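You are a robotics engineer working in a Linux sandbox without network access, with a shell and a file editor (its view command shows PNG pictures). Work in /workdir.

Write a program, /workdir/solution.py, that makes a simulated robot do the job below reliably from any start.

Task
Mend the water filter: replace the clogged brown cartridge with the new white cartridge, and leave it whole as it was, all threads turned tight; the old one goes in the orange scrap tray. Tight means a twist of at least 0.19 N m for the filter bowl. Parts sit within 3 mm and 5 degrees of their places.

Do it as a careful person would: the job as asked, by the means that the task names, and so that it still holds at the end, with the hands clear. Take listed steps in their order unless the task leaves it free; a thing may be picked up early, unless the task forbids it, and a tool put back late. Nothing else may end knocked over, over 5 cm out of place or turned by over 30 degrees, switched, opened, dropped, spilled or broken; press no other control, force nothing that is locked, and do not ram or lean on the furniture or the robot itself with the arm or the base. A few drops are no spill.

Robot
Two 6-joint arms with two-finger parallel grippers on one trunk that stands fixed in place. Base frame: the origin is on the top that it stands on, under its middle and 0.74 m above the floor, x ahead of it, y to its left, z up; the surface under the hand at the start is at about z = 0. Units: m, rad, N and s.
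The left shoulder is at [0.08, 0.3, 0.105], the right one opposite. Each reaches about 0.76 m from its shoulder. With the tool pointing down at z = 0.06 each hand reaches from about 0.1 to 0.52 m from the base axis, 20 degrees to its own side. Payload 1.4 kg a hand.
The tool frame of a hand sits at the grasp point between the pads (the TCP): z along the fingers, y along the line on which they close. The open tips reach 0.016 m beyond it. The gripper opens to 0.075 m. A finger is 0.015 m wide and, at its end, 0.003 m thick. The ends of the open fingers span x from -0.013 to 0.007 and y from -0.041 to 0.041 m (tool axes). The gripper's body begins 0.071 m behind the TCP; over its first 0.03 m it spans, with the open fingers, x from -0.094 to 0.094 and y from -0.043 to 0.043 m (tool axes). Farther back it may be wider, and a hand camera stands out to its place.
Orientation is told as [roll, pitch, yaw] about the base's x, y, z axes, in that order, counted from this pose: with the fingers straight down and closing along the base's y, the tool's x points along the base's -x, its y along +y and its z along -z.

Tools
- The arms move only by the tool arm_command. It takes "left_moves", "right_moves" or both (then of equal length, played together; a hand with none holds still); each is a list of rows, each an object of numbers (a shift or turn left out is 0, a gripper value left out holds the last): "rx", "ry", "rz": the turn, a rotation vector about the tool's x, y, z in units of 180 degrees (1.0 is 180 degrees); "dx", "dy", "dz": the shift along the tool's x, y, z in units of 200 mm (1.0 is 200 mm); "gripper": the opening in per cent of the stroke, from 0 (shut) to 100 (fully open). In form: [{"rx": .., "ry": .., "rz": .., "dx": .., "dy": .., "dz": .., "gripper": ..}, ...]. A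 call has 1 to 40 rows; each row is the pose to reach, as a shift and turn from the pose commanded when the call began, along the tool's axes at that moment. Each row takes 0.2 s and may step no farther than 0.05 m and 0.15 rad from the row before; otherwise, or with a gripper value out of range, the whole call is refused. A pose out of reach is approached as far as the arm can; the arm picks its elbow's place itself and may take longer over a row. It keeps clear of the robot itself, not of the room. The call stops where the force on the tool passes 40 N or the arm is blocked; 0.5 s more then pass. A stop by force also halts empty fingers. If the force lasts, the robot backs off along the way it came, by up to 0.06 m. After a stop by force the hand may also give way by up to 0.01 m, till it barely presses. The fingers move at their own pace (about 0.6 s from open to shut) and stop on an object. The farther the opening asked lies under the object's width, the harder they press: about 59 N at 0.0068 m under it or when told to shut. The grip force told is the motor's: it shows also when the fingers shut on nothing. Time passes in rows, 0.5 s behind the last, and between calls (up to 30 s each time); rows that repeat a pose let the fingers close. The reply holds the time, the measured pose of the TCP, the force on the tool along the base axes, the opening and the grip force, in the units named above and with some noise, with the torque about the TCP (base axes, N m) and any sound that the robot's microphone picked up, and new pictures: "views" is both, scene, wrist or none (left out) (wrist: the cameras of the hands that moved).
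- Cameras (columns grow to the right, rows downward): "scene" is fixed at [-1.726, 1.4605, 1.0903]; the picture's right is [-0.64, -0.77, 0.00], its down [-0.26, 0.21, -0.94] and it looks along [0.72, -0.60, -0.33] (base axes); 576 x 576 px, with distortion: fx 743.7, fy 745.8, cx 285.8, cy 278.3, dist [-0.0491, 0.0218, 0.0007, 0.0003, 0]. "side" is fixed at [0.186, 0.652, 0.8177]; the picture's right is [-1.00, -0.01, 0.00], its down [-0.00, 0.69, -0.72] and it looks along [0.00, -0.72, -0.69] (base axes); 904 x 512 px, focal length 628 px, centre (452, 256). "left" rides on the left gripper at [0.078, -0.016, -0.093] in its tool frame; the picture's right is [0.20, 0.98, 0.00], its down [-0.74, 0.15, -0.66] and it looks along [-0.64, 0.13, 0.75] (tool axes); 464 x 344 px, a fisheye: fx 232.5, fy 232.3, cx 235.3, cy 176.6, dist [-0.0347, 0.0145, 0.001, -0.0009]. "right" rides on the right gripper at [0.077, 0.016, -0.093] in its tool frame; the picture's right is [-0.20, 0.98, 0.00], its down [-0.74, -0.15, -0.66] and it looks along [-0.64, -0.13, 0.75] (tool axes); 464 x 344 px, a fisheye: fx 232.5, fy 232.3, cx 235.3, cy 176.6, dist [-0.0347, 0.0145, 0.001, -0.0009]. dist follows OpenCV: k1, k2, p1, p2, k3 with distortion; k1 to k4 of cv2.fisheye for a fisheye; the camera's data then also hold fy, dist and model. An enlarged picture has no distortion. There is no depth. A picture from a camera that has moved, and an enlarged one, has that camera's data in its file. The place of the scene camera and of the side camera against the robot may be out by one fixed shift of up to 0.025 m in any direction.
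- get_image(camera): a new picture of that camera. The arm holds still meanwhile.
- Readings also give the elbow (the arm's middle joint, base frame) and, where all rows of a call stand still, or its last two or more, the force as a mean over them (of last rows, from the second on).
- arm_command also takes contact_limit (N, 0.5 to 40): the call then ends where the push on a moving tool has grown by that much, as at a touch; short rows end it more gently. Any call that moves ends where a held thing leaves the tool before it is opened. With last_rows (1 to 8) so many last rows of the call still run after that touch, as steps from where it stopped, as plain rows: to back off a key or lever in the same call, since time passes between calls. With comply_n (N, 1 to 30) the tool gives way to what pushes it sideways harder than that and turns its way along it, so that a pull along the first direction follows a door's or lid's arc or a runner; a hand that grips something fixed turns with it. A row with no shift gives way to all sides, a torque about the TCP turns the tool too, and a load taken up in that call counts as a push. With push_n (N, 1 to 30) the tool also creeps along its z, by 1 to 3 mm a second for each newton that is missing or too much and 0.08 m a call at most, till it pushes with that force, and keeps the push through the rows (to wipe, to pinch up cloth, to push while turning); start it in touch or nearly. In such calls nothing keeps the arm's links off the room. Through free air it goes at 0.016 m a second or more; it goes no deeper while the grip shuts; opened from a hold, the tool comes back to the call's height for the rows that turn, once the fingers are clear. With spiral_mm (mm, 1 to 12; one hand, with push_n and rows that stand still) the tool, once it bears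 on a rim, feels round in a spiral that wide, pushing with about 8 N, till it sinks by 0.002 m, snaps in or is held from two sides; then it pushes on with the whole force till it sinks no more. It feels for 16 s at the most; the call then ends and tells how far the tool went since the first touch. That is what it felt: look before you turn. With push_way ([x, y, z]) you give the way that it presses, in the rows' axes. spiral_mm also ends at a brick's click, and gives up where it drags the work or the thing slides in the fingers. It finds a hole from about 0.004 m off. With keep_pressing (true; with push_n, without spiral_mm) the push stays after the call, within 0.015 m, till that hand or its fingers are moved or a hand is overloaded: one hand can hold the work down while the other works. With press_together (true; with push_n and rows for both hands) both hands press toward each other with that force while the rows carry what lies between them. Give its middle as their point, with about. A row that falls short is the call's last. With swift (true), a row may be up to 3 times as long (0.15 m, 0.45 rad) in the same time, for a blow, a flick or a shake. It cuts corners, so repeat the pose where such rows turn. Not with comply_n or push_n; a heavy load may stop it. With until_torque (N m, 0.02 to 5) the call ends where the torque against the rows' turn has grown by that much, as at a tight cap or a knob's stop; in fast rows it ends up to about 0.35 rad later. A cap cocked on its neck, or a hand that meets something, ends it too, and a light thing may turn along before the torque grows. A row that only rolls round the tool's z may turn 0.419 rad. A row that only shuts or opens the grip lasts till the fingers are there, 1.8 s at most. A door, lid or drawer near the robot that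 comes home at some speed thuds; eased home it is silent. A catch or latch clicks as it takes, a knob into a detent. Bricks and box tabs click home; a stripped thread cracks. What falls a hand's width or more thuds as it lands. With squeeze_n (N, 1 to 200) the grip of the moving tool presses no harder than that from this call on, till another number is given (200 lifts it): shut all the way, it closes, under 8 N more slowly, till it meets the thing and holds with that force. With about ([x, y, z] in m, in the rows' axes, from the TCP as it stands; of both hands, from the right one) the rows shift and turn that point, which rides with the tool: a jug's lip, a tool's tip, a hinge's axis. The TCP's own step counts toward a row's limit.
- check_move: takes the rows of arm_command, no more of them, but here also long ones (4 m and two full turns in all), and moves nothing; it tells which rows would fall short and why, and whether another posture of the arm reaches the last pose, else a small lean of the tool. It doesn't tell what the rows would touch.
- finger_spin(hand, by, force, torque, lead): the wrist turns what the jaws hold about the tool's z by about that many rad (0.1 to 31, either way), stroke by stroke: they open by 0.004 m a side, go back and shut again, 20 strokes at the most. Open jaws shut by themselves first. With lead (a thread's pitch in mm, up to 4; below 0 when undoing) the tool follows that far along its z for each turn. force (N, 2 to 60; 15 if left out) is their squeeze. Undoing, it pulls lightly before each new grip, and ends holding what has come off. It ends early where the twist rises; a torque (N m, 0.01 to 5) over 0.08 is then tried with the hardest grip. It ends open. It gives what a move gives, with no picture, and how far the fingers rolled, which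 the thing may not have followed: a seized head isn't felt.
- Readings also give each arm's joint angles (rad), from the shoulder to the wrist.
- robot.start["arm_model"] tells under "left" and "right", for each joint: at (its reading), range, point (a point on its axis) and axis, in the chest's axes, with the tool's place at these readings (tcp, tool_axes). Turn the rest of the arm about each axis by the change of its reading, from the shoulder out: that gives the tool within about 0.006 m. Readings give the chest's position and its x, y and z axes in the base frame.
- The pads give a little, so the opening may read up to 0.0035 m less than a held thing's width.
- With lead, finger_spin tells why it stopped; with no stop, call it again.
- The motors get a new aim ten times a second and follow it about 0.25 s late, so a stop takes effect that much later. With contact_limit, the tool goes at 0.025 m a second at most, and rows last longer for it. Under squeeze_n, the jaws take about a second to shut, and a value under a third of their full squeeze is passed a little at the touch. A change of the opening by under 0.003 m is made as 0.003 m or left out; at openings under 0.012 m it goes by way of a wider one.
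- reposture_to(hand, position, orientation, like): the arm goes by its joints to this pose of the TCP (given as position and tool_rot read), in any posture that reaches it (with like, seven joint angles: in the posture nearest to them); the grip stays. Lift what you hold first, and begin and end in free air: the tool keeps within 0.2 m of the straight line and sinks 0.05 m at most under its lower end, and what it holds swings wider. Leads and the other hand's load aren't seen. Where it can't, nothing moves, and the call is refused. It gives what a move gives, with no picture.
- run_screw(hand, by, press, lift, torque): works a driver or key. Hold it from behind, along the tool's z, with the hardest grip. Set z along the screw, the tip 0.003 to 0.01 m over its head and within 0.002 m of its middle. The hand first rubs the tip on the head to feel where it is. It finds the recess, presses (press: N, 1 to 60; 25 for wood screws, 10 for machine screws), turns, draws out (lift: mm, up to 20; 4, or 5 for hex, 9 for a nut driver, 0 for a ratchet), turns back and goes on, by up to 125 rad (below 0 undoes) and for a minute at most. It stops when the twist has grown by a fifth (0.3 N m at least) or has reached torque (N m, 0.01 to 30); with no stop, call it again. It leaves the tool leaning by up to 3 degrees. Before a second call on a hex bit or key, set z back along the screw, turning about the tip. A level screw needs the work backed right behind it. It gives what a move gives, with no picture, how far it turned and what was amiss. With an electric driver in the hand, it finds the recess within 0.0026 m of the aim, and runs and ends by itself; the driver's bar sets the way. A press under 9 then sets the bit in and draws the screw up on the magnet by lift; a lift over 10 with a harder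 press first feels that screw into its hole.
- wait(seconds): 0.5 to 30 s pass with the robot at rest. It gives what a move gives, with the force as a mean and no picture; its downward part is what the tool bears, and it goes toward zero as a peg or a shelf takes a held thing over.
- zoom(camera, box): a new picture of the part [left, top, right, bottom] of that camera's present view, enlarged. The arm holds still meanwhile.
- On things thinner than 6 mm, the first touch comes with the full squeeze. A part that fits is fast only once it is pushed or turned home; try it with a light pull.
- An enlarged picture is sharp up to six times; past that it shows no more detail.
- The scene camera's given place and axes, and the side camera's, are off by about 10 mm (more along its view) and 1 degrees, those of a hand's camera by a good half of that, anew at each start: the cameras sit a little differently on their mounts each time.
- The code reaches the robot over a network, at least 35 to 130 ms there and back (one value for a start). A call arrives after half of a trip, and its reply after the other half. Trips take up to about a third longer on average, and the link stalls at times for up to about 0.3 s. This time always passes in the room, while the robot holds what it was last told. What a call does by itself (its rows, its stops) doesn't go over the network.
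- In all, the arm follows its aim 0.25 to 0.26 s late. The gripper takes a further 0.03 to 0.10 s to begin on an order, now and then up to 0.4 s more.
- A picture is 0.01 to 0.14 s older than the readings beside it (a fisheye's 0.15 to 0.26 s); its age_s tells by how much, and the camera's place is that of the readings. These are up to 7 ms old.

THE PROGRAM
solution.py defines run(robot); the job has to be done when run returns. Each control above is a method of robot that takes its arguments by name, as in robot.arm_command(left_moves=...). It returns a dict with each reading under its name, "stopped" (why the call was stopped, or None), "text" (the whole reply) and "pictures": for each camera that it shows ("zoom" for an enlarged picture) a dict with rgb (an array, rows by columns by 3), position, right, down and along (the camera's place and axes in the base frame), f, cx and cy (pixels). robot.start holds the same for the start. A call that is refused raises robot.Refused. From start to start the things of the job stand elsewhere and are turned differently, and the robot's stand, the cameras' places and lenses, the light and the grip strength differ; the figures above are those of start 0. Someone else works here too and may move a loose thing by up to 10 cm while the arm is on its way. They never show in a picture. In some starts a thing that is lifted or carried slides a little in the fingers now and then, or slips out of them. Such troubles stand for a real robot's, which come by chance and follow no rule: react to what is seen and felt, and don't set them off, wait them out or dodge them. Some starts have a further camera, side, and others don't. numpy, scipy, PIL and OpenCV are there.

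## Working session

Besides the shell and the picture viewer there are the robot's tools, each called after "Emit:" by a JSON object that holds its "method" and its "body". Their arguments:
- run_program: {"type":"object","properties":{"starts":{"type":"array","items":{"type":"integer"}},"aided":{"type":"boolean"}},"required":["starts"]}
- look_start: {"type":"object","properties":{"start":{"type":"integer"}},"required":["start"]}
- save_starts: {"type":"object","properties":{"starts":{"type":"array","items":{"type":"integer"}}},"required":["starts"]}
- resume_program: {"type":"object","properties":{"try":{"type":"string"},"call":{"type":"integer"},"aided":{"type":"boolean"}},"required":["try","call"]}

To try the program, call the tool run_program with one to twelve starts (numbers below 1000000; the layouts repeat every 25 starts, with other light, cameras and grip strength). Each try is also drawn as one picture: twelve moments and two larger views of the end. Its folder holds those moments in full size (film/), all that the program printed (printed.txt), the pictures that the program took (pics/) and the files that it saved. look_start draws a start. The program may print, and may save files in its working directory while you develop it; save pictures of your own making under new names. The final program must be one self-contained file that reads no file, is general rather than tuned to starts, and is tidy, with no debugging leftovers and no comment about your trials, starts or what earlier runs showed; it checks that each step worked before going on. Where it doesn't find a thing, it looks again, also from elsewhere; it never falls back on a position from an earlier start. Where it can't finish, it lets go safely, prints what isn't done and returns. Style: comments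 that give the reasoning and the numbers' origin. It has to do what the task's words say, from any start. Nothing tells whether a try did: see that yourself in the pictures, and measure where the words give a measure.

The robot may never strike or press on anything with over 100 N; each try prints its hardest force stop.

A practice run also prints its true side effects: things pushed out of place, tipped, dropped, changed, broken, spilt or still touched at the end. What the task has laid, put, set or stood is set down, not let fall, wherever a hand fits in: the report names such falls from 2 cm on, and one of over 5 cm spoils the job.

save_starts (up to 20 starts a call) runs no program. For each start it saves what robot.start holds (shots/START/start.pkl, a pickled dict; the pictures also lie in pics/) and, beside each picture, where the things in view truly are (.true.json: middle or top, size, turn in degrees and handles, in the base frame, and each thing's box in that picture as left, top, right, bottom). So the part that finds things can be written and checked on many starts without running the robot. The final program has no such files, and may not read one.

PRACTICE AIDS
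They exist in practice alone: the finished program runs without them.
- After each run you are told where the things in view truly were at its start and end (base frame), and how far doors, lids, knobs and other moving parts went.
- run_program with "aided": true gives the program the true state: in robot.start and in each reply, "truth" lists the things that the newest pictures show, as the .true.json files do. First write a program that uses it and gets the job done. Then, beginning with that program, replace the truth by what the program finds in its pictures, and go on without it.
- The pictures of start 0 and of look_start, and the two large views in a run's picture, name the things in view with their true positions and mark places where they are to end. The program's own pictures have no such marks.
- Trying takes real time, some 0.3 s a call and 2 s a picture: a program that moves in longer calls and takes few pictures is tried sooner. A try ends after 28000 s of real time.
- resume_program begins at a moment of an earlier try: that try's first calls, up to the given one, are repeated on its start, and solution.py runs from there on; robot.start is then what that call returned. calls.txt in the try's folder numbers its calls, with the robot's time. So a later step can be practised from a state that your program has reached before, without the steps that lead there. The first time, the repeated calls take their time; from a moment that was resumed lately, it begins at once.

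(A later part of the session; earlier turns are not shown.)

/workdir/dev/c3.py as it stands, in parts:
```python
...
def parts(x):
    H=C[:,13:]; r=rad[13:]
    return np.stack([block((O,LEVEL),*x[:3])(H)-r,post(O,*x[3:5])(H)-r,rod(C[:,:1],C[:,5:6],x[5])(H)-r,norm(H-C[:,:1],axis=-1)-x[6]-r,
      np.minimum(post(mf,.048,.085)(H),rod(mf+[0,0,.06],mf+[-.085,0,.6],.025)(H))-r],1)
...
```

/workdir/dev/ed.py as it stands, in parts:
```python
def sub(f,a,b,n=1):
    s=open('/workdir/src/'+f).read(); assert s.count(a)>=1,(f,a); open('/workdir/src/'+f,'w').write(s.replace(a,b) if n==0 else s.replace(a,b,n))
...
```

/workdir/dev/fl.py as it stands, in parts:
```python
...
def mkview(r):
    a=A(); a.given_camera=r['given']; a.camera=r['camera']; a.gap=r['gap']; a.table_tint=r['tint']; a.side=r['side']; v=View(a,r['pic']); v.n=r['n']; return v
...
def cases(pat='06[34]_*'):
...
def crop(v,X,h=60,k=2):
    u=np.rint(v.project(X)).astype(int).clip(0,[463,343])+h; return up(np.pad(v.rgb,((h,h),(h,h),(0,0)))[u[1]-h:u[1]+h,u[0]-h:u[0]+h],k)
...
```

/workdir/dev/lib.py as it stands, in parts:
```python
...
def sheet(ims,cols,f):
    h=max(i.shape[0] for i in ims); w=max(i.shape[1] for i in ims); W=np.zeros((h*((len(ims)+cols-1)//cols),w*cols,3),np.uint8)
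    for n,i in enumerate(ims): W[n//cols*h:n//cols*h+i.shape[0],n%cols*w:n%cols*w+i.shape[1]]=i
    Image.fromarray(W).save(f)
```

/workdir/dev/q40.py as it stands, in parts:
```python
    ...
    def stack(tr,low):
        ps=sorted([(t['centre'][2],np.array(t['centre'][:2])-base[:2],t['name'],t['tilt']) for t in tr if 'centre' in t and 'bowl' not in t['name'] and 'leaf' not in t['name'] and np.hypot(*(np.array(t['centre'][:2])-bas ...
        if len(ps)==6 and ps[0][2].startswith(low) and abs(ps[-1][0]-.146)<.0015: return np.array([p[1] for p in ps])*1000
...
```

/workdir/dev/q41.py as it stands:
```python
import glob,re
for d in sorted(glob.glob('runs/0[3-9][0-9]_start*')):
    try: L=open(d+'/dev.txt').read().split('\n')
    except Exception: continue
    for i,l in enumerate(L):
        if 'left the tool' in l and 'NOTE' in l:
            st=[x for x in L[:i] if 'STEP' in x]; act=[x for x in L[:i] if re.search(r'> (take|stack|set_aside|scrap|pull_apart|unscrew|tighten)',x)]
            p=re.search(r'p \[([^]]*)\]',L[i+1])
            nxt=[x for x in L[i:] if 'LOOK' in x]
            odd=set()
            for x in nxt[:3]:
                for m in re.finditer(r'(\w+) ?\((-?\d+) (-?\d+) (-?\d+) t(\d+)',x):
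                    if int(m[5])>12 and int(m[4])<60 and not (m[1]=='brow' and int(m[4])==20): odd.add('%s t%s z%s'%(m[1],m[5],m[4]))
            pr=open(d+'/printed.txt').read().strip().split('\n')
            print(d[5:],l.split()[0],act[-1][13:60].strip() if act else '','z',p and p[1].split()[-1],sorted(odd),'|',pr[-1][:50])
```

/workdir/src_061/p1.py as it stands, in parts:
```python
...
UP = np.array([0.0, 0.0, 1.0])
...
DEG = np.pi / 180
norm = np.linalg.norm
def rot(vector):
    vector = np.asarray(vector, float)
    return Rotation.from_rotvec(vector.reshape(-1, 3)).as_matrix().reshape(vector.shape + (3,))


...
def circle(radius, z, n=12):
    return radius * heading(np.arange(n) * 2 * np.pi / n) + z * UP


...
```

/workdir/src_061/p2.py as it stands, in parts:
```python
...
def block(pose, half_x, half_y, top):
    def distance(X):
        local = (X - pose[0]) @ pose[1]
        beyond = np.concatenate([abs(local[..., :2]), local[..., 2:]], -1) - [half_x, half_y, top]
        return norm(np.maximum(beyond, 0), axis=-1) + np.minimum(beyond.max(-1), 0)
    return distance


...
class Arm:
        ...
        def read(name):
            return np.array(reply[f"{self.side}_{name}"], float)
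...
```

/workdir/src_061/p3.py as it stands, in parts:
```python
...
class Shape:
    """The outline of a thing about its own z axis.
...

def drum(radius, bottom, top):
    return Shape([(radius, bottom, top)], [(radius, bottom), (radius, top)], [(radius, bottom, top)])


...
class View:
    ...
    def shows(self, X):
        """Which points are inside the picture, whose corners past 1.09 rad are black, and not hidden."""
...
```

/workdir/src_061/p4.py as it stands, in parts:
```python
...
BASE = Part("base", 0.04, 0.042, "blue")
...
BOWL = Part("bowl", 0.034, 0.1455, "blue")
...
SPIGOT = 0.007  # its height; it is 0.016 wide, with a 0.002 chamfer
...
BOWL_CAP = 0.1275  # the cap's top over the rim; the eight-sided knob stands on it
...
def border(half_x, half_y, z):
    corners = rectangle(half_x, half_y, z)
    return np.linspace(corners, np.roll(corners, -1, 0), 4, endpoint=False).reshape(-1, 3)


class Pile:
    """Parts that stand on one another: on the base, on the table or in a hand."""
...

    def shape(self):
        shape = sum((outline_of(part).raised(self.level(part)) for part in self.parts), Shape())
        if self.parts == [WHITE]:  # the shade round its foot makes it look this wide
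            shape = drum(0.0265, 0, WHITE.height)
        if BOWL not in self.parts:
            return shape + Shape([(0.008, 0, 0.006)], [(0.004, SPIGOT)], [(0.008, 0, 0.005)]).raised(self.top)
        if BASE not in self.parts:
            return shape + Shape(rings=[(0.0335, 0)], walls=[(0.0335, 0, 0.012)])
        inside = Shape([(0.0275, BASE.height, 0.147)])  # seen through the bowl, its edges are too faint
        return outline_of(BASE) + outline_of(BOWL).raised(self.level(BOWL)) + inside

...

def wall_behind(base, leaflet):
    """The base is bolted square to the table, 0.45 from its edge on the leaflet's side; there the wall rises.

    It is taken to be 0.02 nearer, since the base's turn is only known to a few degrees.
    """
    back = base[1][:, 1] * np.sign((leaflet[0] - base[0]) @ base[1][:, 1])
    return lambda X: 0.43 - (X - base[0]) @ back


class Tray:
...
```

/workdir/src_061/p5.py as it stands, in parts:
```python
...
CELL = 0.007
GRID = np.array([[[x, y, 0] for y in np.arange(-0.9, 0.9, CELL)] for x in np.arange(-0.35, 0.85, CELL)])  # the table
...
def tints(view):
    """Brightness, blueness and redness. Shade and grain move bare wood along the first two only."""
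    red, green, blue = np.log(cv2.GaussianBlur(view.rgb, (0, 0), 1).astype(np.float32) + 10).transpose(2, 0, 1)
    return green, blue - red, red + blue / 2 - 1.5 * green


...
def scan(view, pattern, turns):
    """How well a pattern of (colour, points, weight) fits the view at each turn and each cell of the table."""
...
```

```bash
cd /workdir && cp final_061.py solution.py && md5sum solution.py && cat dev/fl.py && cat src/x3.py && python3 dev/q41.py 2>&1 | tail -30
```

```text
cb4e3bc8f7e8b5bc44a1490bece0f164  solution.py
exec(open('/workdir/dev/off.py').read()); use('p1','p2','p3','p4','p5')
class A: pass
def mkview(r):
    a=A(); a.given_camera=r['given']; a.camera=r['camera']; a.gap=r['gap']; a.table_tint=r['tint']; a.side=r['side']; v=View(a,r['pic']); v.n=r['n']; return v
KIND={'white':[WHITE],'resin':UPPER_PARTS[:2],'carbo':UPPER_PARTS[2:],'clogg':[BROWN,LOWER_MESH],'filte':[BOWL]}
def cases(pat='06[34]_*'):
    for d in sorted(glob.glob('/workdir/runs/'+pat)):
        try: F=pickle.load(open(d+'/fallen.pkl','rb'))
        except Exception: continue
        V=pickle.load(open(d+'/views.pkl','rb')); far=[r for r in V if r['n']<=F['n']-3][-12:]
        n0=int([l for l in open(d+'/dev.txt') if ' FAR' in l][0].split()[0]); far=[r for r in V if n0<r['n']<=F['n']]
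        T=F['truth']; out=[]
        for t in T:
            k=t['name'][:5]; c=np.array(t['centre'])
            if k not in KIND or 'leaf' in t['name'] or not 0<c[2]<0.08: continue
            if any(o['kind']==k for o in out): continue
            parts=KIND[k]; axis=None
            if len(parts)>1:
                lid=min((np.array(u['centre']) for u in T if u['name'][:4] in('mesh','top ')),key=lambda u:abs(norm(u-c)-0.0175)); axis=(lid-c)/norm(lid-c)
                if abs(norm(lid-c)-0.0175)>0.003: axis=None
            out.append(dict(kind=k,parts=parts,c=c,tilt=t['tilt'],axis=axis,near=[r for r in V if 'near' in r and norm(r['near']-c)<0.01]))
        yield d[-3:],F,far,out
def crop(v,X,h=60,k=2):
    u=np.rint(v.project(X)).astype(int).clip(0,[463,343])+h; return up(np.pad(v.rgb,((h,h),(h,h),(0,0)))[u[1]-h:u[1]+h,u[0]-h:u[0]+h],k)
if __name__=='__main__':
    ims=[]
    for s,F,far,out in cases():
        for o in out:

            for r in o['near'][:1]:
                im=crop(mkview(r),o['c'],*((100,1.2) if o['kind']=='filte' else (60,2))); cv2.putText(im,'%s %s %d'%(s,o['kind'],o['tilt']),(2,14),0,.5,(255,0,0)); ims.append((o['kind'],im))
    ims.sort(key=lambda x:x[0]); sheet([i for _,i in ims],7)
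# DEV: tips every pile onto the table and photographs them
def groups(T):
    L=[t for t in T if 'centre' in t and not any(k in t['name'] for k in('leaflet','tray'))]
    return [np.array(t['centre']) for t in L if any(k in t['name'] for k in('cartridge','bowl')) and -0.01<t['centre'][2]<0.08]
def alltruth(s):
    T={}
    for cam in('scene','left','right'):
        for t in s.robot.get_image(camera=cam).get('truth',[]):
            if 'centre' in t: T[t['name'],tuple(t['centre'])]=t
    return list(T.values())
def tipover(s,arm,rng):
    pile=arm.held; places=s.places*[1,1,0]
    bodies=[b for k,b in s.room.items() if k!='table']+[h.base for h in s.arms]
    space=np.min([s.places[:,2]]+[b(places+0.005*UP) for b in bodies],0)
    P=places[(space>0.09)&(norm(places-arm.foot,axis=1)<0.5)]
    s.rest(arm.other)
    for k in range(4000):
        p=P[rng.integers(len(P))]+rng.uniform(0.03,0.07+k*3e-5)*UP; yaw=arm.azimuth(p)+rng.normal(0,0.7)
        R=leaning(yaw,rng.uniform(-75,100)*DEG)@yawed(rng.normal(0,1.2))
        tip=np.arccos((R@arm.held.pose[1])[2,2])
        if tip<(80 if k<2500 else 65)*DEG: continue
        if CARBON in pile.parts and tip>95*DEG: continue
        if arm.clearance(p,R)>0.014: break
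    parts=pile.parts; pile.parts=[x if x is not CARBON else RESIN for x in parts]
    try: arm.travel((p,R))
    finally: pile.parts=parts
    say('TIP %.0f at'%(tip/DEG),mm(p))
    arm.grip(FULL_OPENING); arm.held=None; s.robot.wait(seconds=3)
    for i,c in enumerate(groups(alltruth(s))): s.room['t%d'%i]=post(c,0.035,0.05) if norm(c[:2]-s.filter.pose[0][:2])>0.02 else post(c,0.01,0.01)
    try: s.rest(arm)
    except Trouble as e: say('rest',e)
def work(s):
    rng=np.random.default_rng(int(abs(s.arms[0].pose[0][0])*1e7))
    def attempt(f):
        for k in range(4):
            try:
                s.recover(); return f()
            except Trouble as e: say('again',e); s.astray.clear()
    attempt(s.unscrew)
    for part in(WHITE,BOWL,RESIN,BROWN):
        pile=s.pile_of(part); parts=pile.parts[pile.parts.index(part):]
        def go():
            if not any(a.held for a in s.arms):
                if part not in pile.parts: return
                ch=[(access(a,pile,pile.foot_of(part),parts,h),a,h) for a in s.arms for h in holds(parts)]
                (c,yaw),a,h=max(ch,key=lambda c:min(c[0][0],0.015)+0.003*c[2].tilt); s.take(pile,parts,a,h,yaw)
            tipover(s,next(a for a in s.arms if a.held),rng)
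        attempt(go)
    say('FAR'); D.quiet=True
    for a in s.arms: attempt(lambda:(s.rest(a.other),list(s.tour(a,FIRST_LOOKS))))
    T=alltruth(s); say('TRUTH',tstr(T)); n=D.n
    for c in groups(T):
        for tilt in(0,-25):
            hold=Hold(0.11,tilt*DEG); p=c*[1,1,0]
            cl,yaw,a=max([(c2.max(),y[c2.argmax()],a) for a in s.arms for y,c2 in [openings(a,'x',p,hold,0.02,0.02)]],key=lambda c:c[0])
            if cl<0.012: continue
            def go():
                s.rest(a.other); a.travel(shifted(grasp(hold,yaw),p)); s.look(a).rec['near']=c
            attempt(go)
    pickle.dump(dict(truth=T,n=n,filter=s.filter.pose,tray=s.tray.pose,leaflet=s.leaflet.pose),open('fallen.pkl','wb'))
    raise SystemExit
Job.work=work
030_start37 395 > take white cartridge whi+low left h0.033/t36 z 94.2 [] | Done: the filter is whole and tight, and the brown
031_start74 695 > stack right filter 1.6655 z 329.3 [] | Not done, since the bowl is nowhere to be seen: th
035_start136 328 > set_aside left z 67.8 [] | Done: the filter is whole and tight, and the brown
036_start171 354 > set_aside left z 56.9 [] | The filter is whole and tight. The brown cartridge
041_start184 402 > take filter bro+low left h0.033/t10 -0.0672 z 103.7 [] | The filter is whole and tight. The brown cartridge
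041_start184 543 > take white cartridge whi+low left h0.033/t10 z 75.5 [] | The filter is whole and tight. The brown cartridge
041_start194 508 > stack left filter -0.0943 z 114.9 [] | The filter is whole and tight. The brown cartridge
050_start238 794 > stack right filter 0.9091 z 187.1 ['carb t88 z26', 'mesh t161 z10', 'resi t161 z27', 'top t88 z27'] | Not done, since the job takes too many steps: the 
051_start238 538  z 140.7 ['mesh t161 z10', 'whit t161 z26'] | Not done, since the white cartridge isn't in sight
052_start250 535 > stack right filter 0.6093 z 136.2 [] | The filter is whole and tight. The brown cartridge
054_start264 637 > stack left filter -1.3356 z 192.2 [] | Not done, since neither hand gets at the bowl: the
055_start278 416 > take filter bro+low left h0.033/t10 -0.1183 z 111.1 [] | The filter is whole and tight. The brown cartridge
059_start281 199 > set_aside left z 144.2 [] | The filter is whole and tight. The brown cartridge
059_start282 330 > set_aside left z 214.2 ['carb t87 z27', 'top t87 z28'] | Not done, since neither hand gets at the carbon ca
059_start289 603 > pull_apart left z 348.7 ['brow t180 z16'] | The filter is whole and tight. The brown cartridge
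059_start292 470 > pull_apart left z 347.7 ['mesh t177 z49', 'mesh t180 z52'] | Not done, since the job takes too many steps: the 
062_start342 406 > take filter bro+low left h0.033/t10 -1.3048 z 119.0 [] | The filter is whole and tight. The brown cartridge
062_start351 481 > take white cartridge whi+low left h0.033/t10 z 89.6 [] | Not done, since the white cartridge is nowhere to 
063_start354 300 > take filter bow right h0.047/t60 1.3295 z 278.4 ['whit t90 z-714'] | 
063_start360 257 > take white cartridge whi left h0.012/t36 -2.4 z 194.0 [] | ValueError: Part(name='white cartridge', radius=0.
063_start366 350 > take white cartridge whi left h0.012/t36 -0.7 z 192.1 [] | ValueError: Part(name='white cartridge', radius=0.
064_start385 276 > take filter bro+low left h0.033/t36 -0.5197 z 175.5 [] | 
```

Emit:
{"method": "run_program", "body": {"starts": [403,404]}}

```text
start 403: the program ran to its end; ended at 1107 s after 915 calls; force stops 0; side effects: none; picture: runs/065_start403/film.png
truly, at the start (base frame, m): white cartridge middle [0.021, 0.09, 0.016], turned 175.0 degrees; mesh screen middle [0.165, 0.23, 0.076], turned -90.0 degrees; resin cartridge middle [0.165, 0.229, 0.093], turned -91.0 degrees; mesh screen middle [0.166, 0.229, 0.111], turned -91.0 degrees; carbon cartridge middle [0.166, 0.228, 0.128], turned -94.0 degrees; top strainer middle [0.166, 0.229, 0.146], turned -93.0 degrees; filter bowl middle [0.165, 0.23, 0.107], turned -87.0 degrees; clogged brown cartridge middle [0.165, 0.23, 0.058], turned -90.0 degrees; orange scrap tray top [0.219, -0.097, 0.004], turned -112.0 degrees; filter leaflet middle [0.417, 0.342, 0.133], turned -70.0 degrees; orange scrap tray middle [0.219, -0.097, 0.014], turned -112.0 degrees
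truly, at the end (base frame, m): white cartridge middle [0.165, 0.229, 0.058], turned -108.0 degrees; mesh screen middle [0.165, 0.229, 0.076], turned -90.0 degrees; resin cartridge middle [0.165, 0.229, 0.093], turned -91.0 degrees; mesh screen middle [0.165, 0.228, 0.111], turned -91.0 degrees; carbon cartridge middle [0.165, 0.227, 0.128], turned -91.0 degrees; top strainer middle [0.165, 0.228, 0.146], turned -90.0 degrees; filter bowl middle [0.165, 0.23, 0.107], turned -58.0 degrees; clogged brown cartridge middle [0.218, -0.097, 0.02], turned 129.0 degrees; orange scrap tray top [0.219, -0.097, 0.004], turned -112.0 degrees; filter leaflet middle [0.417, 0.342, 0.133], turned -70.0 degrees
Planning anew: the white cartridge stands 0.017 m from where it was seen.
The filter is whole and tight. The brown cartridge is in the tray.

start 404: the program ran to its end; ended at 1011 s after 819 calls; force stops 0; side effects: none; picture: runs/065_start404/film.png
truly, at the start (base frame, m): white cartridge middle [0.139, -0.047, 0.016], turned 175.0 degrees; mesh screen middle [0.165, 0.13, 0.076], turned -90.0 degrees; resin cartridge middle [0.165, 0.13, 0.093], turned -90.0 degrees; mesh screen middle [0.165, 0.13, 0.111], turned -90.0 degrees; carbon cartridge middle [0.165, 0.13, 0.128], turned -90.0 degrees; top strainer middle [0.165, 0.13, 0.146], turned -90.0 degrees; filter bowl middle [0.165, 0.13, 0.107], turned -90.0 degrees; clogged brown cartridge middle [0.165, 0.13, 0.058], turned -90.0 degrees; orange scrap tray top [0.274, -0.156, 0.004], turned -119.0 degrees; filter leaflet middle [0.49, 0.22, 0.133], turned -89.0 degrees; orange scrap tray middle [0.274, -0.156, 0.014], turned -119.0 degrees
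truly, at the end (base frame, m): white cartridge middle [0.165, 0.131, 0.058], turned -167.0 degrees; mesh screen middle [0.165, 0.13, 0.076], turned -91.0 degrees; resin cartridge middle [0.165, 0.13, 0.093], turned -91.0 degrees; mesh screen middle [0.165, 0.13, 0.111], turned -91.0 degrees; carbon cartridge middle [0.164, 0.129, 0.128], turned -91.0 degrees; top strainer middle [0.164, 0.129, 0.146], turned -91.0 degrees; filter bowl middle [0.165, 0.13, 0.107], turned -73.0 degrees; clogged brown cartridge middle [0.276, -0.155, 0.02], turned 65.0 degrees; orange scrap tray top [0.274, -0.156, 0.004], turned -119.0 degrees; filter leaflet middle [0.49, 0.22, 0.133], turned -89.0 degrees; orange scrap tray middle [0.274, -0.156, 0.014], turned -119.0 degrees
The filter is whole and tight. The brown cartridge is in the tray.
```

```bash
cd /workdir && cat dev/off.py && cat dev/ed.py && cat src/dev0.py && cat > /tmp/t0.py <<'E'
exec(open('/workdir/dev/fl.py').read().split("if __name__")[0])
for s,F,far,out in cases():
    print(s,len(far),[(o['kind'],int(o['tilt']),(o['c']*1000).astype(int).tolist(),None if o['axis'] is None else int(np.degrees(np.arccos(o['axis'][2]))),len(o['near'])) for o in out])
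E
python3 /tmp/t0.py
```

```text
import sys,json,glob,pickle,time
def use(*fs):
    for f in fs: exec(compile(open(f'/workdir/src/{f}.py').read(),f,'exec'),globals())
def truth(s):
    T={}
    for f in glob.glob(f'/workdir/shots/{s%25}/pics/*.true.json'):
        for t in json.load(open(f))['things']:
            if 'centre' in t: T[t['name']]=(np.array(t['centre'][:2]+[0.]),np.radians(t['yaw']))
    return dict(filter=T['filter bowl'],white=T['white cartridge'],tray=T['orange scrap tray'],leaflet=T['filter leaflet'])
class Fake:
    def __init__(s,n): s.start=pickle.load(open(f'/workdir/shots/{n}/start.pkl','rb'))
from PIL import Image
def up(rgb,k): return np.ascontiguousarray(cv2.resize(rgb,None,fx=k,fy=k,interpolation=cv2.INTER_CUBIC if k>1 else cv2.INTER_AREA))
def sheet(ims,cols,f='/workdir/pics/m.png'):
    h=max(i.shape[0] for i in ims); w=max(i.shape[1] for i in ims); W=np.zeros((h*((len(ims)+cols-1)//cols),w*cols,3),np.uint8)
    for n,i in enumerate(ims): W[n//cols*h:n//cols*h+i.shape[0],n%cols*w:n%cols*w+i.shape[1]]=i
    Image.fromarray(W).save(f)
import numpy as np
np.set_printoptions(precision=4,suppress=True,linewidth=200)
class Mock(Fake):
    """perfect kinematics, blank pictures"""
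    class Refused(Exception): pass
    def __init__(s,n):
        super().__init__(n); s.t=0; s.calls=0; s.fr=1; s.Q={}; s.R={}
        s.P={k:(np.array(s.start[k+'_position'],float),Rotation.from_euler('xyz',s.start[k+'_tool_rot']).as_matrix()@DOWN) for k in('left','right')}; s.G={k:.075 for k in s.P}
    def reply(s):
        r=dict(stopped=None,text='',t=s.t,pictures={})
        for k,(p,R) in {**s.P,**s.R}.items(): r.update({k+'_position':p,k+'_tool_rot':Rotation.from_matrix(R@DOWN).as_euler('xyz'),k+'_ft_force':[0,0,0],k+'_torque':[0,0,0],k+'_finger_gap':s.G[k]})
        return r
    def arm_command(s,**kw):
        s.calls+=1; n=0
        for k in s.P:
            rows=kw.get(k+'_moves')
            if not rows: continue
            assert len(rows)<=40; a=last=s.P[k]; n=len(rows)
            for r in rows:
                P=compose(a,(np.array([r.get(x,0) for x in('dx','dy','dz')])*.2,rot(np.array([r.get(x,0) for x in('rx','ry','rz')])*np.pi)))
                assert norm(P[0]-last[0])<=.05 and norm(rotvec(P[1]@last[1].T))<=.15,('step',norm(P[0]-last[0]),norm(rotvec(P[1]@last[1].T))); last=P
                if 'gripper' in r: s.G[k]=r['gripper']*.00075
                if s.fr:
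                    foot=np.array(s.start['arm_model'][k]['point'][0])*[1,1,0]; qa=solve_arm(foot,*P)[0]; f=s.fr*np.array([.2,.24,.2,.75,.68,.75])*DEG
                    s.Q[k]=np.clip(s.Q.get(k,qa),qa-f,qa+f); s.R[k]=tool_at(foot,s.Q[k])
            s.P[k]=last
        s.t+=.2*n+.7
        return s.reply()
    def check_move(s,**kw): return dict(text='every row is in reach')
    def get_image(s,camera): return dict(pictures={camera:s.start['pictures'][camera]},text='')
    def wait(s,seconds): return s.reply()
def mkarms(s):
    m=Mock(s); room=fixtures(); arms=[Arm(m,h,room) for h in ('left','right')]; arms[0].other,arms[1].other=arms[::-1]; return m,room,arms
def dots(im,uv,k=1,col=(255,255,0),r=12):
    for u in uv: cv2.circle(im,tuple(np.round(((u+0.5)*k-0.5)*16).astype(int)),r,col,-1,cv2.LINE_AA,4)
    return im
def overlay(v,shape,pose,im=None,k=1,col=(255,255,0),step=.003):
    im=up(v.rgb,k) if im is None else im
    return dots(im,v.outline(shape,pose,np.zeros(3),step)[0],k,col)
def maskim(v):
    g=np.stack(np.meshgrid(np.linspace(-1.1,1.1,400),np.linspace(-.8,.8,300)),-1).reshape(-1,2); t=norm(g,axis=1)[:,None]
    X=v.eye+np.c_[g/t*np.sin(t),np.cos(t)]@v.axes.T; sh=v.shows(X); im=v.rgb.copy(); uv=np.rint(v.project(X[~sh])).astype(int)
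    ok=(uv>=0).all(1)&(uv<[464,344]).all(1); uv=uv[ok][::3]; im[uv[:,1],uv[:,0]]=(0,255,255); return im
def sub(f,a,b,n=1):
    s=open('/workdir/src/'+f).read(); assert s.count(a)>=1,(f,a); open('/workdir/src/'+f,'w').write(s.replace(a,b) if n==0 else s.replace(a,b,n))
def func(f,name,text,indent='    '):
    """replace def name up to the next thing at the same or lower indent"""
    import re
    s=open('/workdir/src/'+f).read(); m=re.search(r'^%sdef %s\(.*?(?=\n\n+(?:%s)?\S|\Z)'%(indent,name,indent),s,re.S|re.M); assert m,name
    tail=s[m.end():]; open('/workdir/src/'+f,'w').write(s[:m.start()]+text.strip('\n')+(tail if tail else '\n'))


# DEV ONLY
import pickle, time, os, traceback, glob
np.set_printoptions(precision=1, suppress=True, linewidth=250)
PARTS={p.name:p for p in CLOGGED+[WHITE]}
class D: n=0; t=0; views=[]; out=None; truth=None; depth=0
def say(*a):
    D.out=D.out or open('dev.txt','w'); print('%4d %6.1f'%(D.n,D.t),' '*D.depth,*a,file=D.out,flush=True)
def mm(v): return '['+' '.join('%.1f'%(x*1000) for x in v)+']'
def dg(v): return '['+' '.join('%.1f'%(x/DEG) for x in v)+']'
def tstr(T,keys=None):
    return ' '.join('%s(%d %d %d t%d%s)'%(t['name'].replace('clogged ','').replace('filter ','').replace('orange scrap ','')[:4],*np.round(np.array(t['centre'])*1000),t['tilt'],' y%d'%t['yaw'] if 'bowl' in t['name'] else '') for t in sorted([t for t in T if 'centre' in t and 'leaflet' not in t['name']],key=lambda t:t['centre'][2]))
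class Proxy:
    def __init__(s,r): s.r=r; s.start=r.start; s.Refused=r.Refused
    def __getattr__(s,name):
        def f(**kw):
            D.n+=1; r=getattr(s.r,name)(**kw); D.t=r.get('t',D.t); D.last=r
            if 'truth' in r: D.truth=r['truth']
            if name=='check_move' and 'every row is in reach' not in r['text']: say('CHECK',r['text'][:300].replace('\n',' '))
            if name=='arm_command':
                extra=[l for l in r['text'].split('\n') if not any(l.startswith(k) for k in('t:','left_','right_','chest','left joints allow','right joints allow','stops so far','head pan'))]
                if extra or r['stopped']: say('NOTE',r['stopped'],extra)
            return r
        return f
_play=play
def play(moves, gripper=None, **options):
    r=_play(moves,gripper,**options)
    for a in moves: say('.',a.side[0],'n%d'%len(moves[a]),'' if gripper is None else 'g%d'%gripper,*options.values(),'p',mm(a.pose[0]),'aim-p',mm(a.aim[0]-a.pose[0]),dg(rotvec(a.aim[1]@a.pose[1].T)),'F',a.force,'T',mm(a.torque),'gap %.1f'%(a.gap*1000),*['Y%d/%d'%(t['yaw'],t['centre'][2]*1000) for t in D.truth or [] if 'bowl' in t['name'] and 'centre' in t])
    return r
_fit=View.fit
def fit(s,shape,pose,spread,*a,**k):
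    r=_fit(s,shape,pose,spread,*a,**k)
    if hasattr(s,'rec'):
        s.rec['fits'].append((vars(shape),pose,r.pose,r.match,r.length,[(vars(x),p) for x,p in s.screens],spread,a,k))
        if not D.quiet: say('fit %.2f L%.2f'%(r.match,r.length),'at',mm(r.pose[0]),'moved',mm(r.pose[0]-pose[0]),'lean',dg(r.pose[1][:2,2]),'<-',traceback.extract_stack()[-2].name)
    return r
View.fit=fit; D.quiet=False
_look=Job.look
def look(s,arm,at=None):
    v=_look(s,arm,at); pic=dict(D.last['pictures'][arm.side])
    v.rec=dict(n=D.n,side=arm.side,pic=pic,gap=arm.gap,camera=arm.camera,given=arm.given_camera,tint=arm.table_tint,fits=[],truth=D.last.get('truth')); D.views.append(v.rec)
    if D.last.get('truth') and not D.quiet: say('LOOK',arm.side[0],tstr(D.last['truth']))
    return v
Job.look=look
def desc(x):
    if isinstance(x,Arm): return x.side
    if isinstance(x,(Pile,Tray)): return x.name
    if isinstance(x,Hold): return 'h%.3f/t%d'%(x.height,round(x.tilt/DEG))
    if isinstance(x,list): return '+'.join(p.name[:3] for p in x)
    if isinstance(x,float): return '%.4f'%x
    if isinstance(x,Part): return x.name
    return ''
def traced(name):
    g=getattr(Job,name)
    def f(s,*a):
        say('>',name,*[desc(x) for x in a]); D.depth+=1; q=D.quiet; D.quiet=q or name in('survey','seek')
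        try: r=g(s,*a)
        except Trouble as e: say('! TROUBLE',e); raise
        finally: D.depth-=1; D.quiet=q
        if name in('parting','lower','lifts','twist'): say('<',name,desc(r) or r)
        return r
    setattr(Job,name,f)
for _n in 'regrip inspect survey seek lose take set_aside scrap stack pull_apart unscrew tighten recover parting lower lifts press twist withdraw close_in centre seat'.split(): traced(_n)
def pstate(p): return p and dict(vars(p),parts=[x.name for x in p.parts])
def pload(d):
    if not d: return None
    p=Pile([]); vars(p).update(d); p.parts=[PARTS[n] for n in d['parts']]; return p
SKIP=('astray','base','robot','room','arms','filter','tray','leaflet','piles','other','held','hold')
_step=Job.step
def step(s):
    st=dict(n=D.n,start=s.robot.start,piles=[pstate(p) for p in s.piles],tray=s.tray.pose,leaflet=s.leaflet.pose,job={k:v for k,v in vars(s).items() if k not in SKIP},
            arms=[(pstate(a.held),a.hold and tuple(a.hold),{k:v for k,v in vars(a).items() if k not in SKIP}) for a in s.arms])
    pickle.dump(st,open('state_%d.pkl'%D.n,'wb')); say('STEP',[desc(p.parts) for p in s.piles],[a.held and desc(a.held.parts) for a in s.arms])
    if STOP_AT and STOP_AT(s): raise SystemExit
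    return _step(s)
Job.step=step; STOP_AT=None
_run=run
def run(robot):
    r=Proxy(robot); t0=time.time()
    if robot.start.get('t',0)>1:
        st=pickle.load(open(open('/workdir/resume.txt').read().strip(),'rb')); D.n=st['n']; r.start=st['start']
        def survey(s):
            s.piles=[pload(p) for p in st['piles']]; s.filter=s.piles[0]; s.tray.pose=st['tray']; s.leaflet.pose=st['leaflet']; vars(s).update(st['job'])
            for a,(h,hold,v) in zip(s.arms,st['arms']): vars(a).update(v); a.held=pload(h); a.hold=hold and Hold(*hold)
            for a in s.arms:
                a.note(robot.start)
                if norm(a.pose[0]-a.aim[0])>0.02: a.aim=a.pose
            for th in (s.tray,s.leaflet,*s.piles): s.place(th,th.pose)
            s.room['wall']=wall_behind(s.filter.pose,s.leaflet.pose)
        Job.survey=survey
    try: _run(r)
    except SystemExit: pass
    except Exception: say(traceback.format_exc()); print(traceback.format_exc()[-600:])
    finally: pickle.dump(D.views,open('views.pkl','wb')); say('END real %.0f cpu %.0f'%(time.time()-t0,time.process_time()))
353 12 [('white', 0, [428, -10, 16], None, 0), ('resin', 87, [414, -178, 26], 86, 0), ('carbo', 87, [403, -258, 26], 86, 0), ('filte', 90, [412, -348, 34], None, 0), ('clogg', 0, [280, -333, 16], 3, 0)]
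354 12 [('resin', 87, [339, 581, 26], 86, 0), ('carbo', 88, [222, 557, 26], 86, 0), ('filte', 0, [297, 133, 73], None, 0)]
356 12 [('white', 180, [555, -546, 16], None, 0), ('resin', 87, [424, 700, 26], 86, 0), ('carbo', 87, [431, 651, 26], 86, 0), ('filte', 90, [602, 660, 33], None, 0), ('clogg', 88, [323, 501, 26], 86, 0)]
357 12 [('white', 180, [315, -710, 16], None, 0), ('resin', 85, [189, 391, 27], 86, 0), ('carbo', 89, [241, 339, 26], 86, 0), ('clogg', 86, [193, 142, 26], 86, 0)]
358 12 [('white', 180, [188, 548, 16], None, 0), ('carbo', 85, [96, 817, 27], 86, 0), ('filte', 90, [548, -296, 34], None, 0), ('clogg', 0, [302, 772, 16], 0, 0)]
362 12 [('white', 180, [411, 692, 16], None, 0), ('resin', 86, [623, 344, 26], 86, 0), ('carbo', 0, [180, 296, 16], 0, 0), ('filte', 90, [556, -248, 34], None, 0), ('clogg', 0, [117, 612, 16], 0, 0)]
364 12 [('white', 90, [613, -817, 26], None, 0), ('resin', 86, [238, 159, 27], 86, 0), ('carbo', 89, [184, 125, 26], 86, 0), ('filte', 90, [576, 405, 34], None, 0), ('clogg', 88, [343, 307, 26], 86, 0)]
369 12 [('resin', 161, [226, -251, 27], 159, 0), ('carbo', 87, [278, -335, 26], 86, 0), ('filte', 90, [548, -161, 34], None, 0), ('clogg', 88, [470, -194, 26], 86, 0)]
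374 12 [('white', 90, [608, 804, 26], None, 0), ('resin', 86, [339, 661, 27], 86, 0), ('carbo', 88, [271, 687, 26], 86, 0), ('clogg', 0, [160, 579, 16], 0, 0)]
376 12 [('white', 180, [81, 44, 16], None, 0), ('resin', 88, [579, -473, 26], 86, 0), ('carbo', 88, [476, -533, 26], 86, 0), ('filte', 90, [153, -184, 34], None, 0), ('clogg', 86, [212, 117, 26], 86, 0)]
378 12 [('resin', 87, [458, 90, 26], 86, 0), ('carbo', 87, [380, -29, 26], 86, 1), ('filte', 90, [609, -215, 34], None, 0), ('clogg', 87, [295, -263, 26], 86, 2)]
379 12 [('resin', 88, [258, 364, 26], 86, 2), ('carbo', 88, [238, 409, 26], 86, 2), ('filte', 90, [427, -312, 34], None, 1), ('clogg', 87, [393, 690, 26], 86, 0)]
381 12 [('white', 180, [233, -404, 16], None, 2), ('resin', 87, [380, 45, 26], 86, 1), ('carbo', 88, [393, 167, 26], 83, 1), ('filte', 90, [243, 599, 34], None, 1), ('clogg', 86, [442, 403, 26], 86, 1)]
382 12 [('resin', 87, [354, 551, 27], 90, 1), ('carbo', 90, [355, 515, 27], 90, 1), ('filte', 90, [288, 612, 33], None, 1), ('clogg', 0, [533, 186, 16], 0, 0)]
383 12 [('white', 0, [227, 620, 16], None, 1), ('resin', 87, [239, 359, 26], 86, 2), ('carbo', 88, [246, 424, 26], 86, 2), ('filte', 90, [263, -380, 34], None, 2), ('clogg', 0, [354, 736, 16], 0, 0)]
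385 12 [('white', 0, [262, 443, 16], None, 2), ('resin', 86, [492, 566, 27], 90, 0), ('carbo', 90, [495, 529, 27], 90, 1), ('filte', 90, [284, -415, 33], None, 2), ('clogg', 87, [273, 151, 26], 86, 2)]
387 12 [('white', 180, [286, 286, 16], None, 2), ('resin', 87, [183, 749, 26], 86, 1), ('carbo', 86, [136, 755, 27], 86, 1), ('filte', 90, [606, -446, 34], None, 0), ('clogg', 87, [356, 382, 26], 86, 2)]
389 12 [('resin', 87, [524, 243, 26], 86, 1), ('carbo', 88, [451, 293, 26], 86, 1), ('filte', 90, [601, 49, 34], None, 0), ('clogg', 161, [240, 166, 27], 160, 2)]
391 12 [('white', 0, [60, -147, 16], None, 2), ('resin', 87, [618, 562, 26], 86, 0), ('carbo', 89, [615, 600, 27], 90, 0), ('filte', 90, [232, 448, 34], None, 2), ('clogg', 87, [607, 25, 26], None, 0)]
394 12 [('white', 180, [570, 842, 16], None, 0), ('filte', 90, [294, -414, 33], None, 2), ('clogg', 0, [355, -332, 16], 3, 2)]
399 12 [('white', 0, [352, 674, 16], None, 1), ('filte', 90, [210, -376, 33], None, 1), ('clogg', 88, [287, 497, 26], 86, 2)]
401 12 [('white', 0, [131, 33, 16], None, 2), ('resin', 87, [562, -515, 26], 86, 0), ('carbo', 86, [548, -596, 27], 86, 0), ('filte', 90, [669, -545, 34], None, 0), ('clogg', 0, [396, -560, 16], 0, 1)]
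```

```bash
cd /workdir && cat > /tmp/e1.py <<'E'
exec(open('dev/ed.py').read())
sub('p3.py','''def drum(radius, bottom, top):''','''class Laid:
    """A shape that has been shifted and turned."""

    def __init__(self, shape, pose):
        self.shape, (self.p, self.R) = shape, pose

    def edges(self, eye, step):
        points, tangents = self.shape.edges((eye - self.p) @ self.R, step)
        return self.p + points @ self.R.T, tangents @ self.R.T

    def hides(self, points, eye):
        return self.shape.hides((points - self.p) @ self.R, (eye - self.p) @ self.R)


def drum(radius, bottom, top):''')
sub('p4.py','''def wall_behind(base, leaflet):''','''class Fallen(Pile):
    """A pile that has tipped over toward its own x axis. Its pose is on the table, under its middle."""
    turns = np.arange(0, 360, 20) * DEG
    pivot = property(lambda self: self.lie[0] + self.top / 2 * self.lie[1][:, 2])

    def __init__(self, parts, tip, pose=None):
        super().__init__(parts, pose)
        self.tip, self.lie = tip, Pile(parts).tipped(tip)

    def shape(self):
        socket = Shape(rings=[(0.009, 0)] * (BOWL not in self.parts))
        return Laid(super().shape() + socket, self.lie)

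    def pattern(self):
        bands = np.vstack([circle(self.reach - 0.008, z, 8) for z in ((0.006, BOWL_CAP) if BOWL in self.parts else (0.012,))])
        points = np.round((self.lie[0] + bands @ self.lie[1].T) / CELL) * CELL
        return [(self.parts[0].colour, points, 0.6), ("wood", border(self.top / 2 + 0.03, self.reach + 0.02, 0.014), 0.4)]

    def body(self):
        return block(self.pose, max(self.top / 2 + SPIGOT, self.reach), self.reach, 2 * self.pivot[2])


def wall_behind(base, leaflet):''')
sub('p4.py','''    def shape(self):
        shape = sum(''','''    def tipped(self, tip):
        """Its pose at rest when tipped toward x, from the point of the table under its middle."""
        half, R = self.top / 2, rot([0, tip, 0])
        rims = (self.parts[0].radius, -half), (self.parts[-1].radius, half), (0.006, half + SPIGOT)
        return max(radius * np.sin(tip) - z * np.cos(tip) for radius, z in rims) * UP - half * R[:, 2], R

    def shape(self):
        shape = sum(''')
E
python3 /tmp/e1.py && cat > dev/q50.py <<'E'
# far views: colour score at the true place against the best elsewhere, by hypothesis
exec(open('/workdir/dev/fl.py').read().split("if __name__")[0])
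import multiprocessing as mp
def cellsfor(F,o,out):
    cells=norm(GRID-o['c']*[1,1,0],axis=-1)<0.4
    f=Pile([BASE],F['filter']); t=Tray(); t.pose=F['tray']
    for b in (f.body(),t.body()): cells&=b(GRID+0.01*UP)>0.018
    for u in out:
        if u is not o and not({u['kind'],o['kind']}=={'resin','carbo'}): cells&=norm(GRID-u['c']*[1,1,0],axis=-1)>(0.09 if u['kind']=='filte' else 0.046)
    return cells
def one(a):
    s,F,far,out=a; V=[mkview(r) for r in far]; L=[]
    for o in out:
        tip=0 if o['tilt']<20 else o['tilt']*DEG
        if not tip: continue
        th=Fallen(o['parts'],tip); cells=cellsfor(F,o,out); near=norm(GRID-o['c']*[1,1,0],axis=-1)<0.05; row=[]
        for v in V:
            sc=scan(v,th.pattern(),th.turns).max(0); a,b=np.where(cells&near,sc,-1).max(),np.where(cells&~(norm(GRID-o['c']*[1,1,0],axis=-1)<0.08),sc,-1).max()
            if v.shows(o['c'][None])[0]: row.append('%d/%d@%d'%(a*100,b*100,norm(v.eye-o['c'])*100))
        L.append('%s %s t%d %s'%(s,o['kind'],o['tilt'],' '.join(row)))
    return L
if __name__=='__main__':
    with mp.Pool(2) as P:
        R=sum(P.map(one,list(cases('064_*'))),[])
    print('\n'.join(sorted(R,key=lambda l:l[4:9])))
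E
time OMP_NUM_THREADS=1 python3 dev/q50.py
```

```text
378 carbo t87 99/62@48 92/60@44 99/76@46
379 carbo t88 43/79@41 82/65@39 88/70@37 36/75@70
381 carbo t88 66/72@41 69/72@44 60/73@52 58/78@52 53/79@65
382 carbo t90 71/65@44 87/86@40 -19/83@80 36/63@97
383 carbo t88 79/66@39 72/87@39 53/76@72
385 carbo t90 98/79@53 50/77@84 37/54@100
387 carbo t86 74/34@51 42/57@102
389 carbo t88 95/80@42 95/60@42 61/75@64 11/73@65 51/62@80
391 carbo t89 64/63@64 69/62@64 26/73@94 24/69@109
401 carbo t86 -10/64@92 38/75@107 68/77@59 71/80@57
378 clogg t87 80/84@58 99/40@38 95/72@38 41/22@47
379 clogg t87 93/67@60 96/30@49 99/30@48 81/91@97
381 clogg t86 65/27@46 36/32@41 4/27@71 -16/16@87
385 clogg t87 68/30@38 58/32@41 72/49@36 74/22@42 62/22@52 49/74@48 68/41@50
387 clogg t87 99/27@42 90/22@36 50/27@45 92/56@69
389 clogg t161 67/28@40 42/20@35 47/27@41 32/22@50 63/28@48 86/33@52
391 clogg t87 0/29@63 56/43@62 -69/20@62 -73/22@63
399 clogg t88 87/27@41 93/37@40 92/56@78
378 filte t90 10/15@69 20/17@77 14/18@50 9/22@63 13/21@52
379 filte t90 0/15@62 -16/22@63 -14/15@78 47/25@42 41/17@40
381 filte t90 41/33@39 24/20@41 -15/-5@85
382 filte t90 22/17@41 2/17@42 -6/19@88
383 filte t90 18/20@67 46/25@40 23/22@35 34/30@40 44/21@37
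385 filte t90 -13/17@70 49/26@41 27/20@40 28/15@37
387 filte t90 10/31@81 14/25@81 -20/14@96 -6/25@56 -9/18@62
389 filte t90 -4/22@61 -7/20@59 -22/17@64 -74/16@67
391 filte t90 27/21@37 38/23@38 -51/22@71
394 filte t90 0/9@70 25/15@42 18/15@36 25/21@42 27/21@38
399 filte t90 -16/15@68 37/22@41 22/21@48 25/19@38 35/17@38
401 filte t90 -1/15@92 -7/17@92 -25/16@106 13/22@62 -10/18@65
378 resin t87 -9/55@51 -6/30@54 14/72@62
379 resin t88 39/92@40 30/22@35 7/57@41 20/86@67
381 resin t87 23/74@47 -18/37@47 20/39@44
382 resin t87 -7/22@44 -2/22@41 -2/12@83
383 resin t87 64/29@41 34/22@35 28/30@40 14/30@66
385 resin t86 -9/30@55 27/22@53 -32/0@87 -20/2@103
387 resin t87 39/30@50 -4/18@101
389 resin t87 32/36@45 12/30@57 36/49@47 18/42@66 7/70@64 -69/20@78
391 resin t87 -26/30@62 -40/27@63 -4/20@90 -85/22@91 -88/3@106
401 resin t87 10/23@84 -18/47@85 25/35@100 62/30@55 7/31@57
381 white t180 94/55@70 89/76@42 96/29@39 92/40@38
387 white t180 99/59@40 99/69@37 90/27@45 88/65@61
394 white t180 76/40@79 85/40@69 32/50@115
real	0m51.553s
user	1m35.114s
sys	0m3.007s
```

```bash
cd /workdir && cat > /tmp/t1.py <<'E'
exec(open('/workdir/dev/fl.py').read().split("if __name__")[0])
ims=[]
for s,F,far,out in cases('064_*'):
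    V=[mkview(r) for r in far]
    for o in out:
        if o['kind'] not in('filte','resin') or o['tilt']<20: continue
        W=[v for v in V if v.shows(o['c'][None])[0]]
        if not W: continue
        v=min(W,key=lambda v:norm(v.eye-o['c']))
        if norm(v.eye-o['c'])>0.5: continue
        im=crop(v,o['c'],60,2); cv2.putText(im,'%s %s'%(s,o['kind']),(2,14),0,.5,(255,0,0))
        l,b,r=tints(v); b=b-v.arm.table_tint[1]; r=r-v.arm.table_tint[2]
        v.rgb=np.clip(np.stack([128+r*500,128+0*r,128+b*120],-1),0,255).astype(np.uint8)
        ims.append((o['kind'],np.vstack([im,crop(v,o['c'],60,2)])))
ims.sort(key=lambda x:x[0]); sheet([i for _,i in ims][2:16],7)
E
python3 /tmp/t1.py
```

```text
(no output)
```

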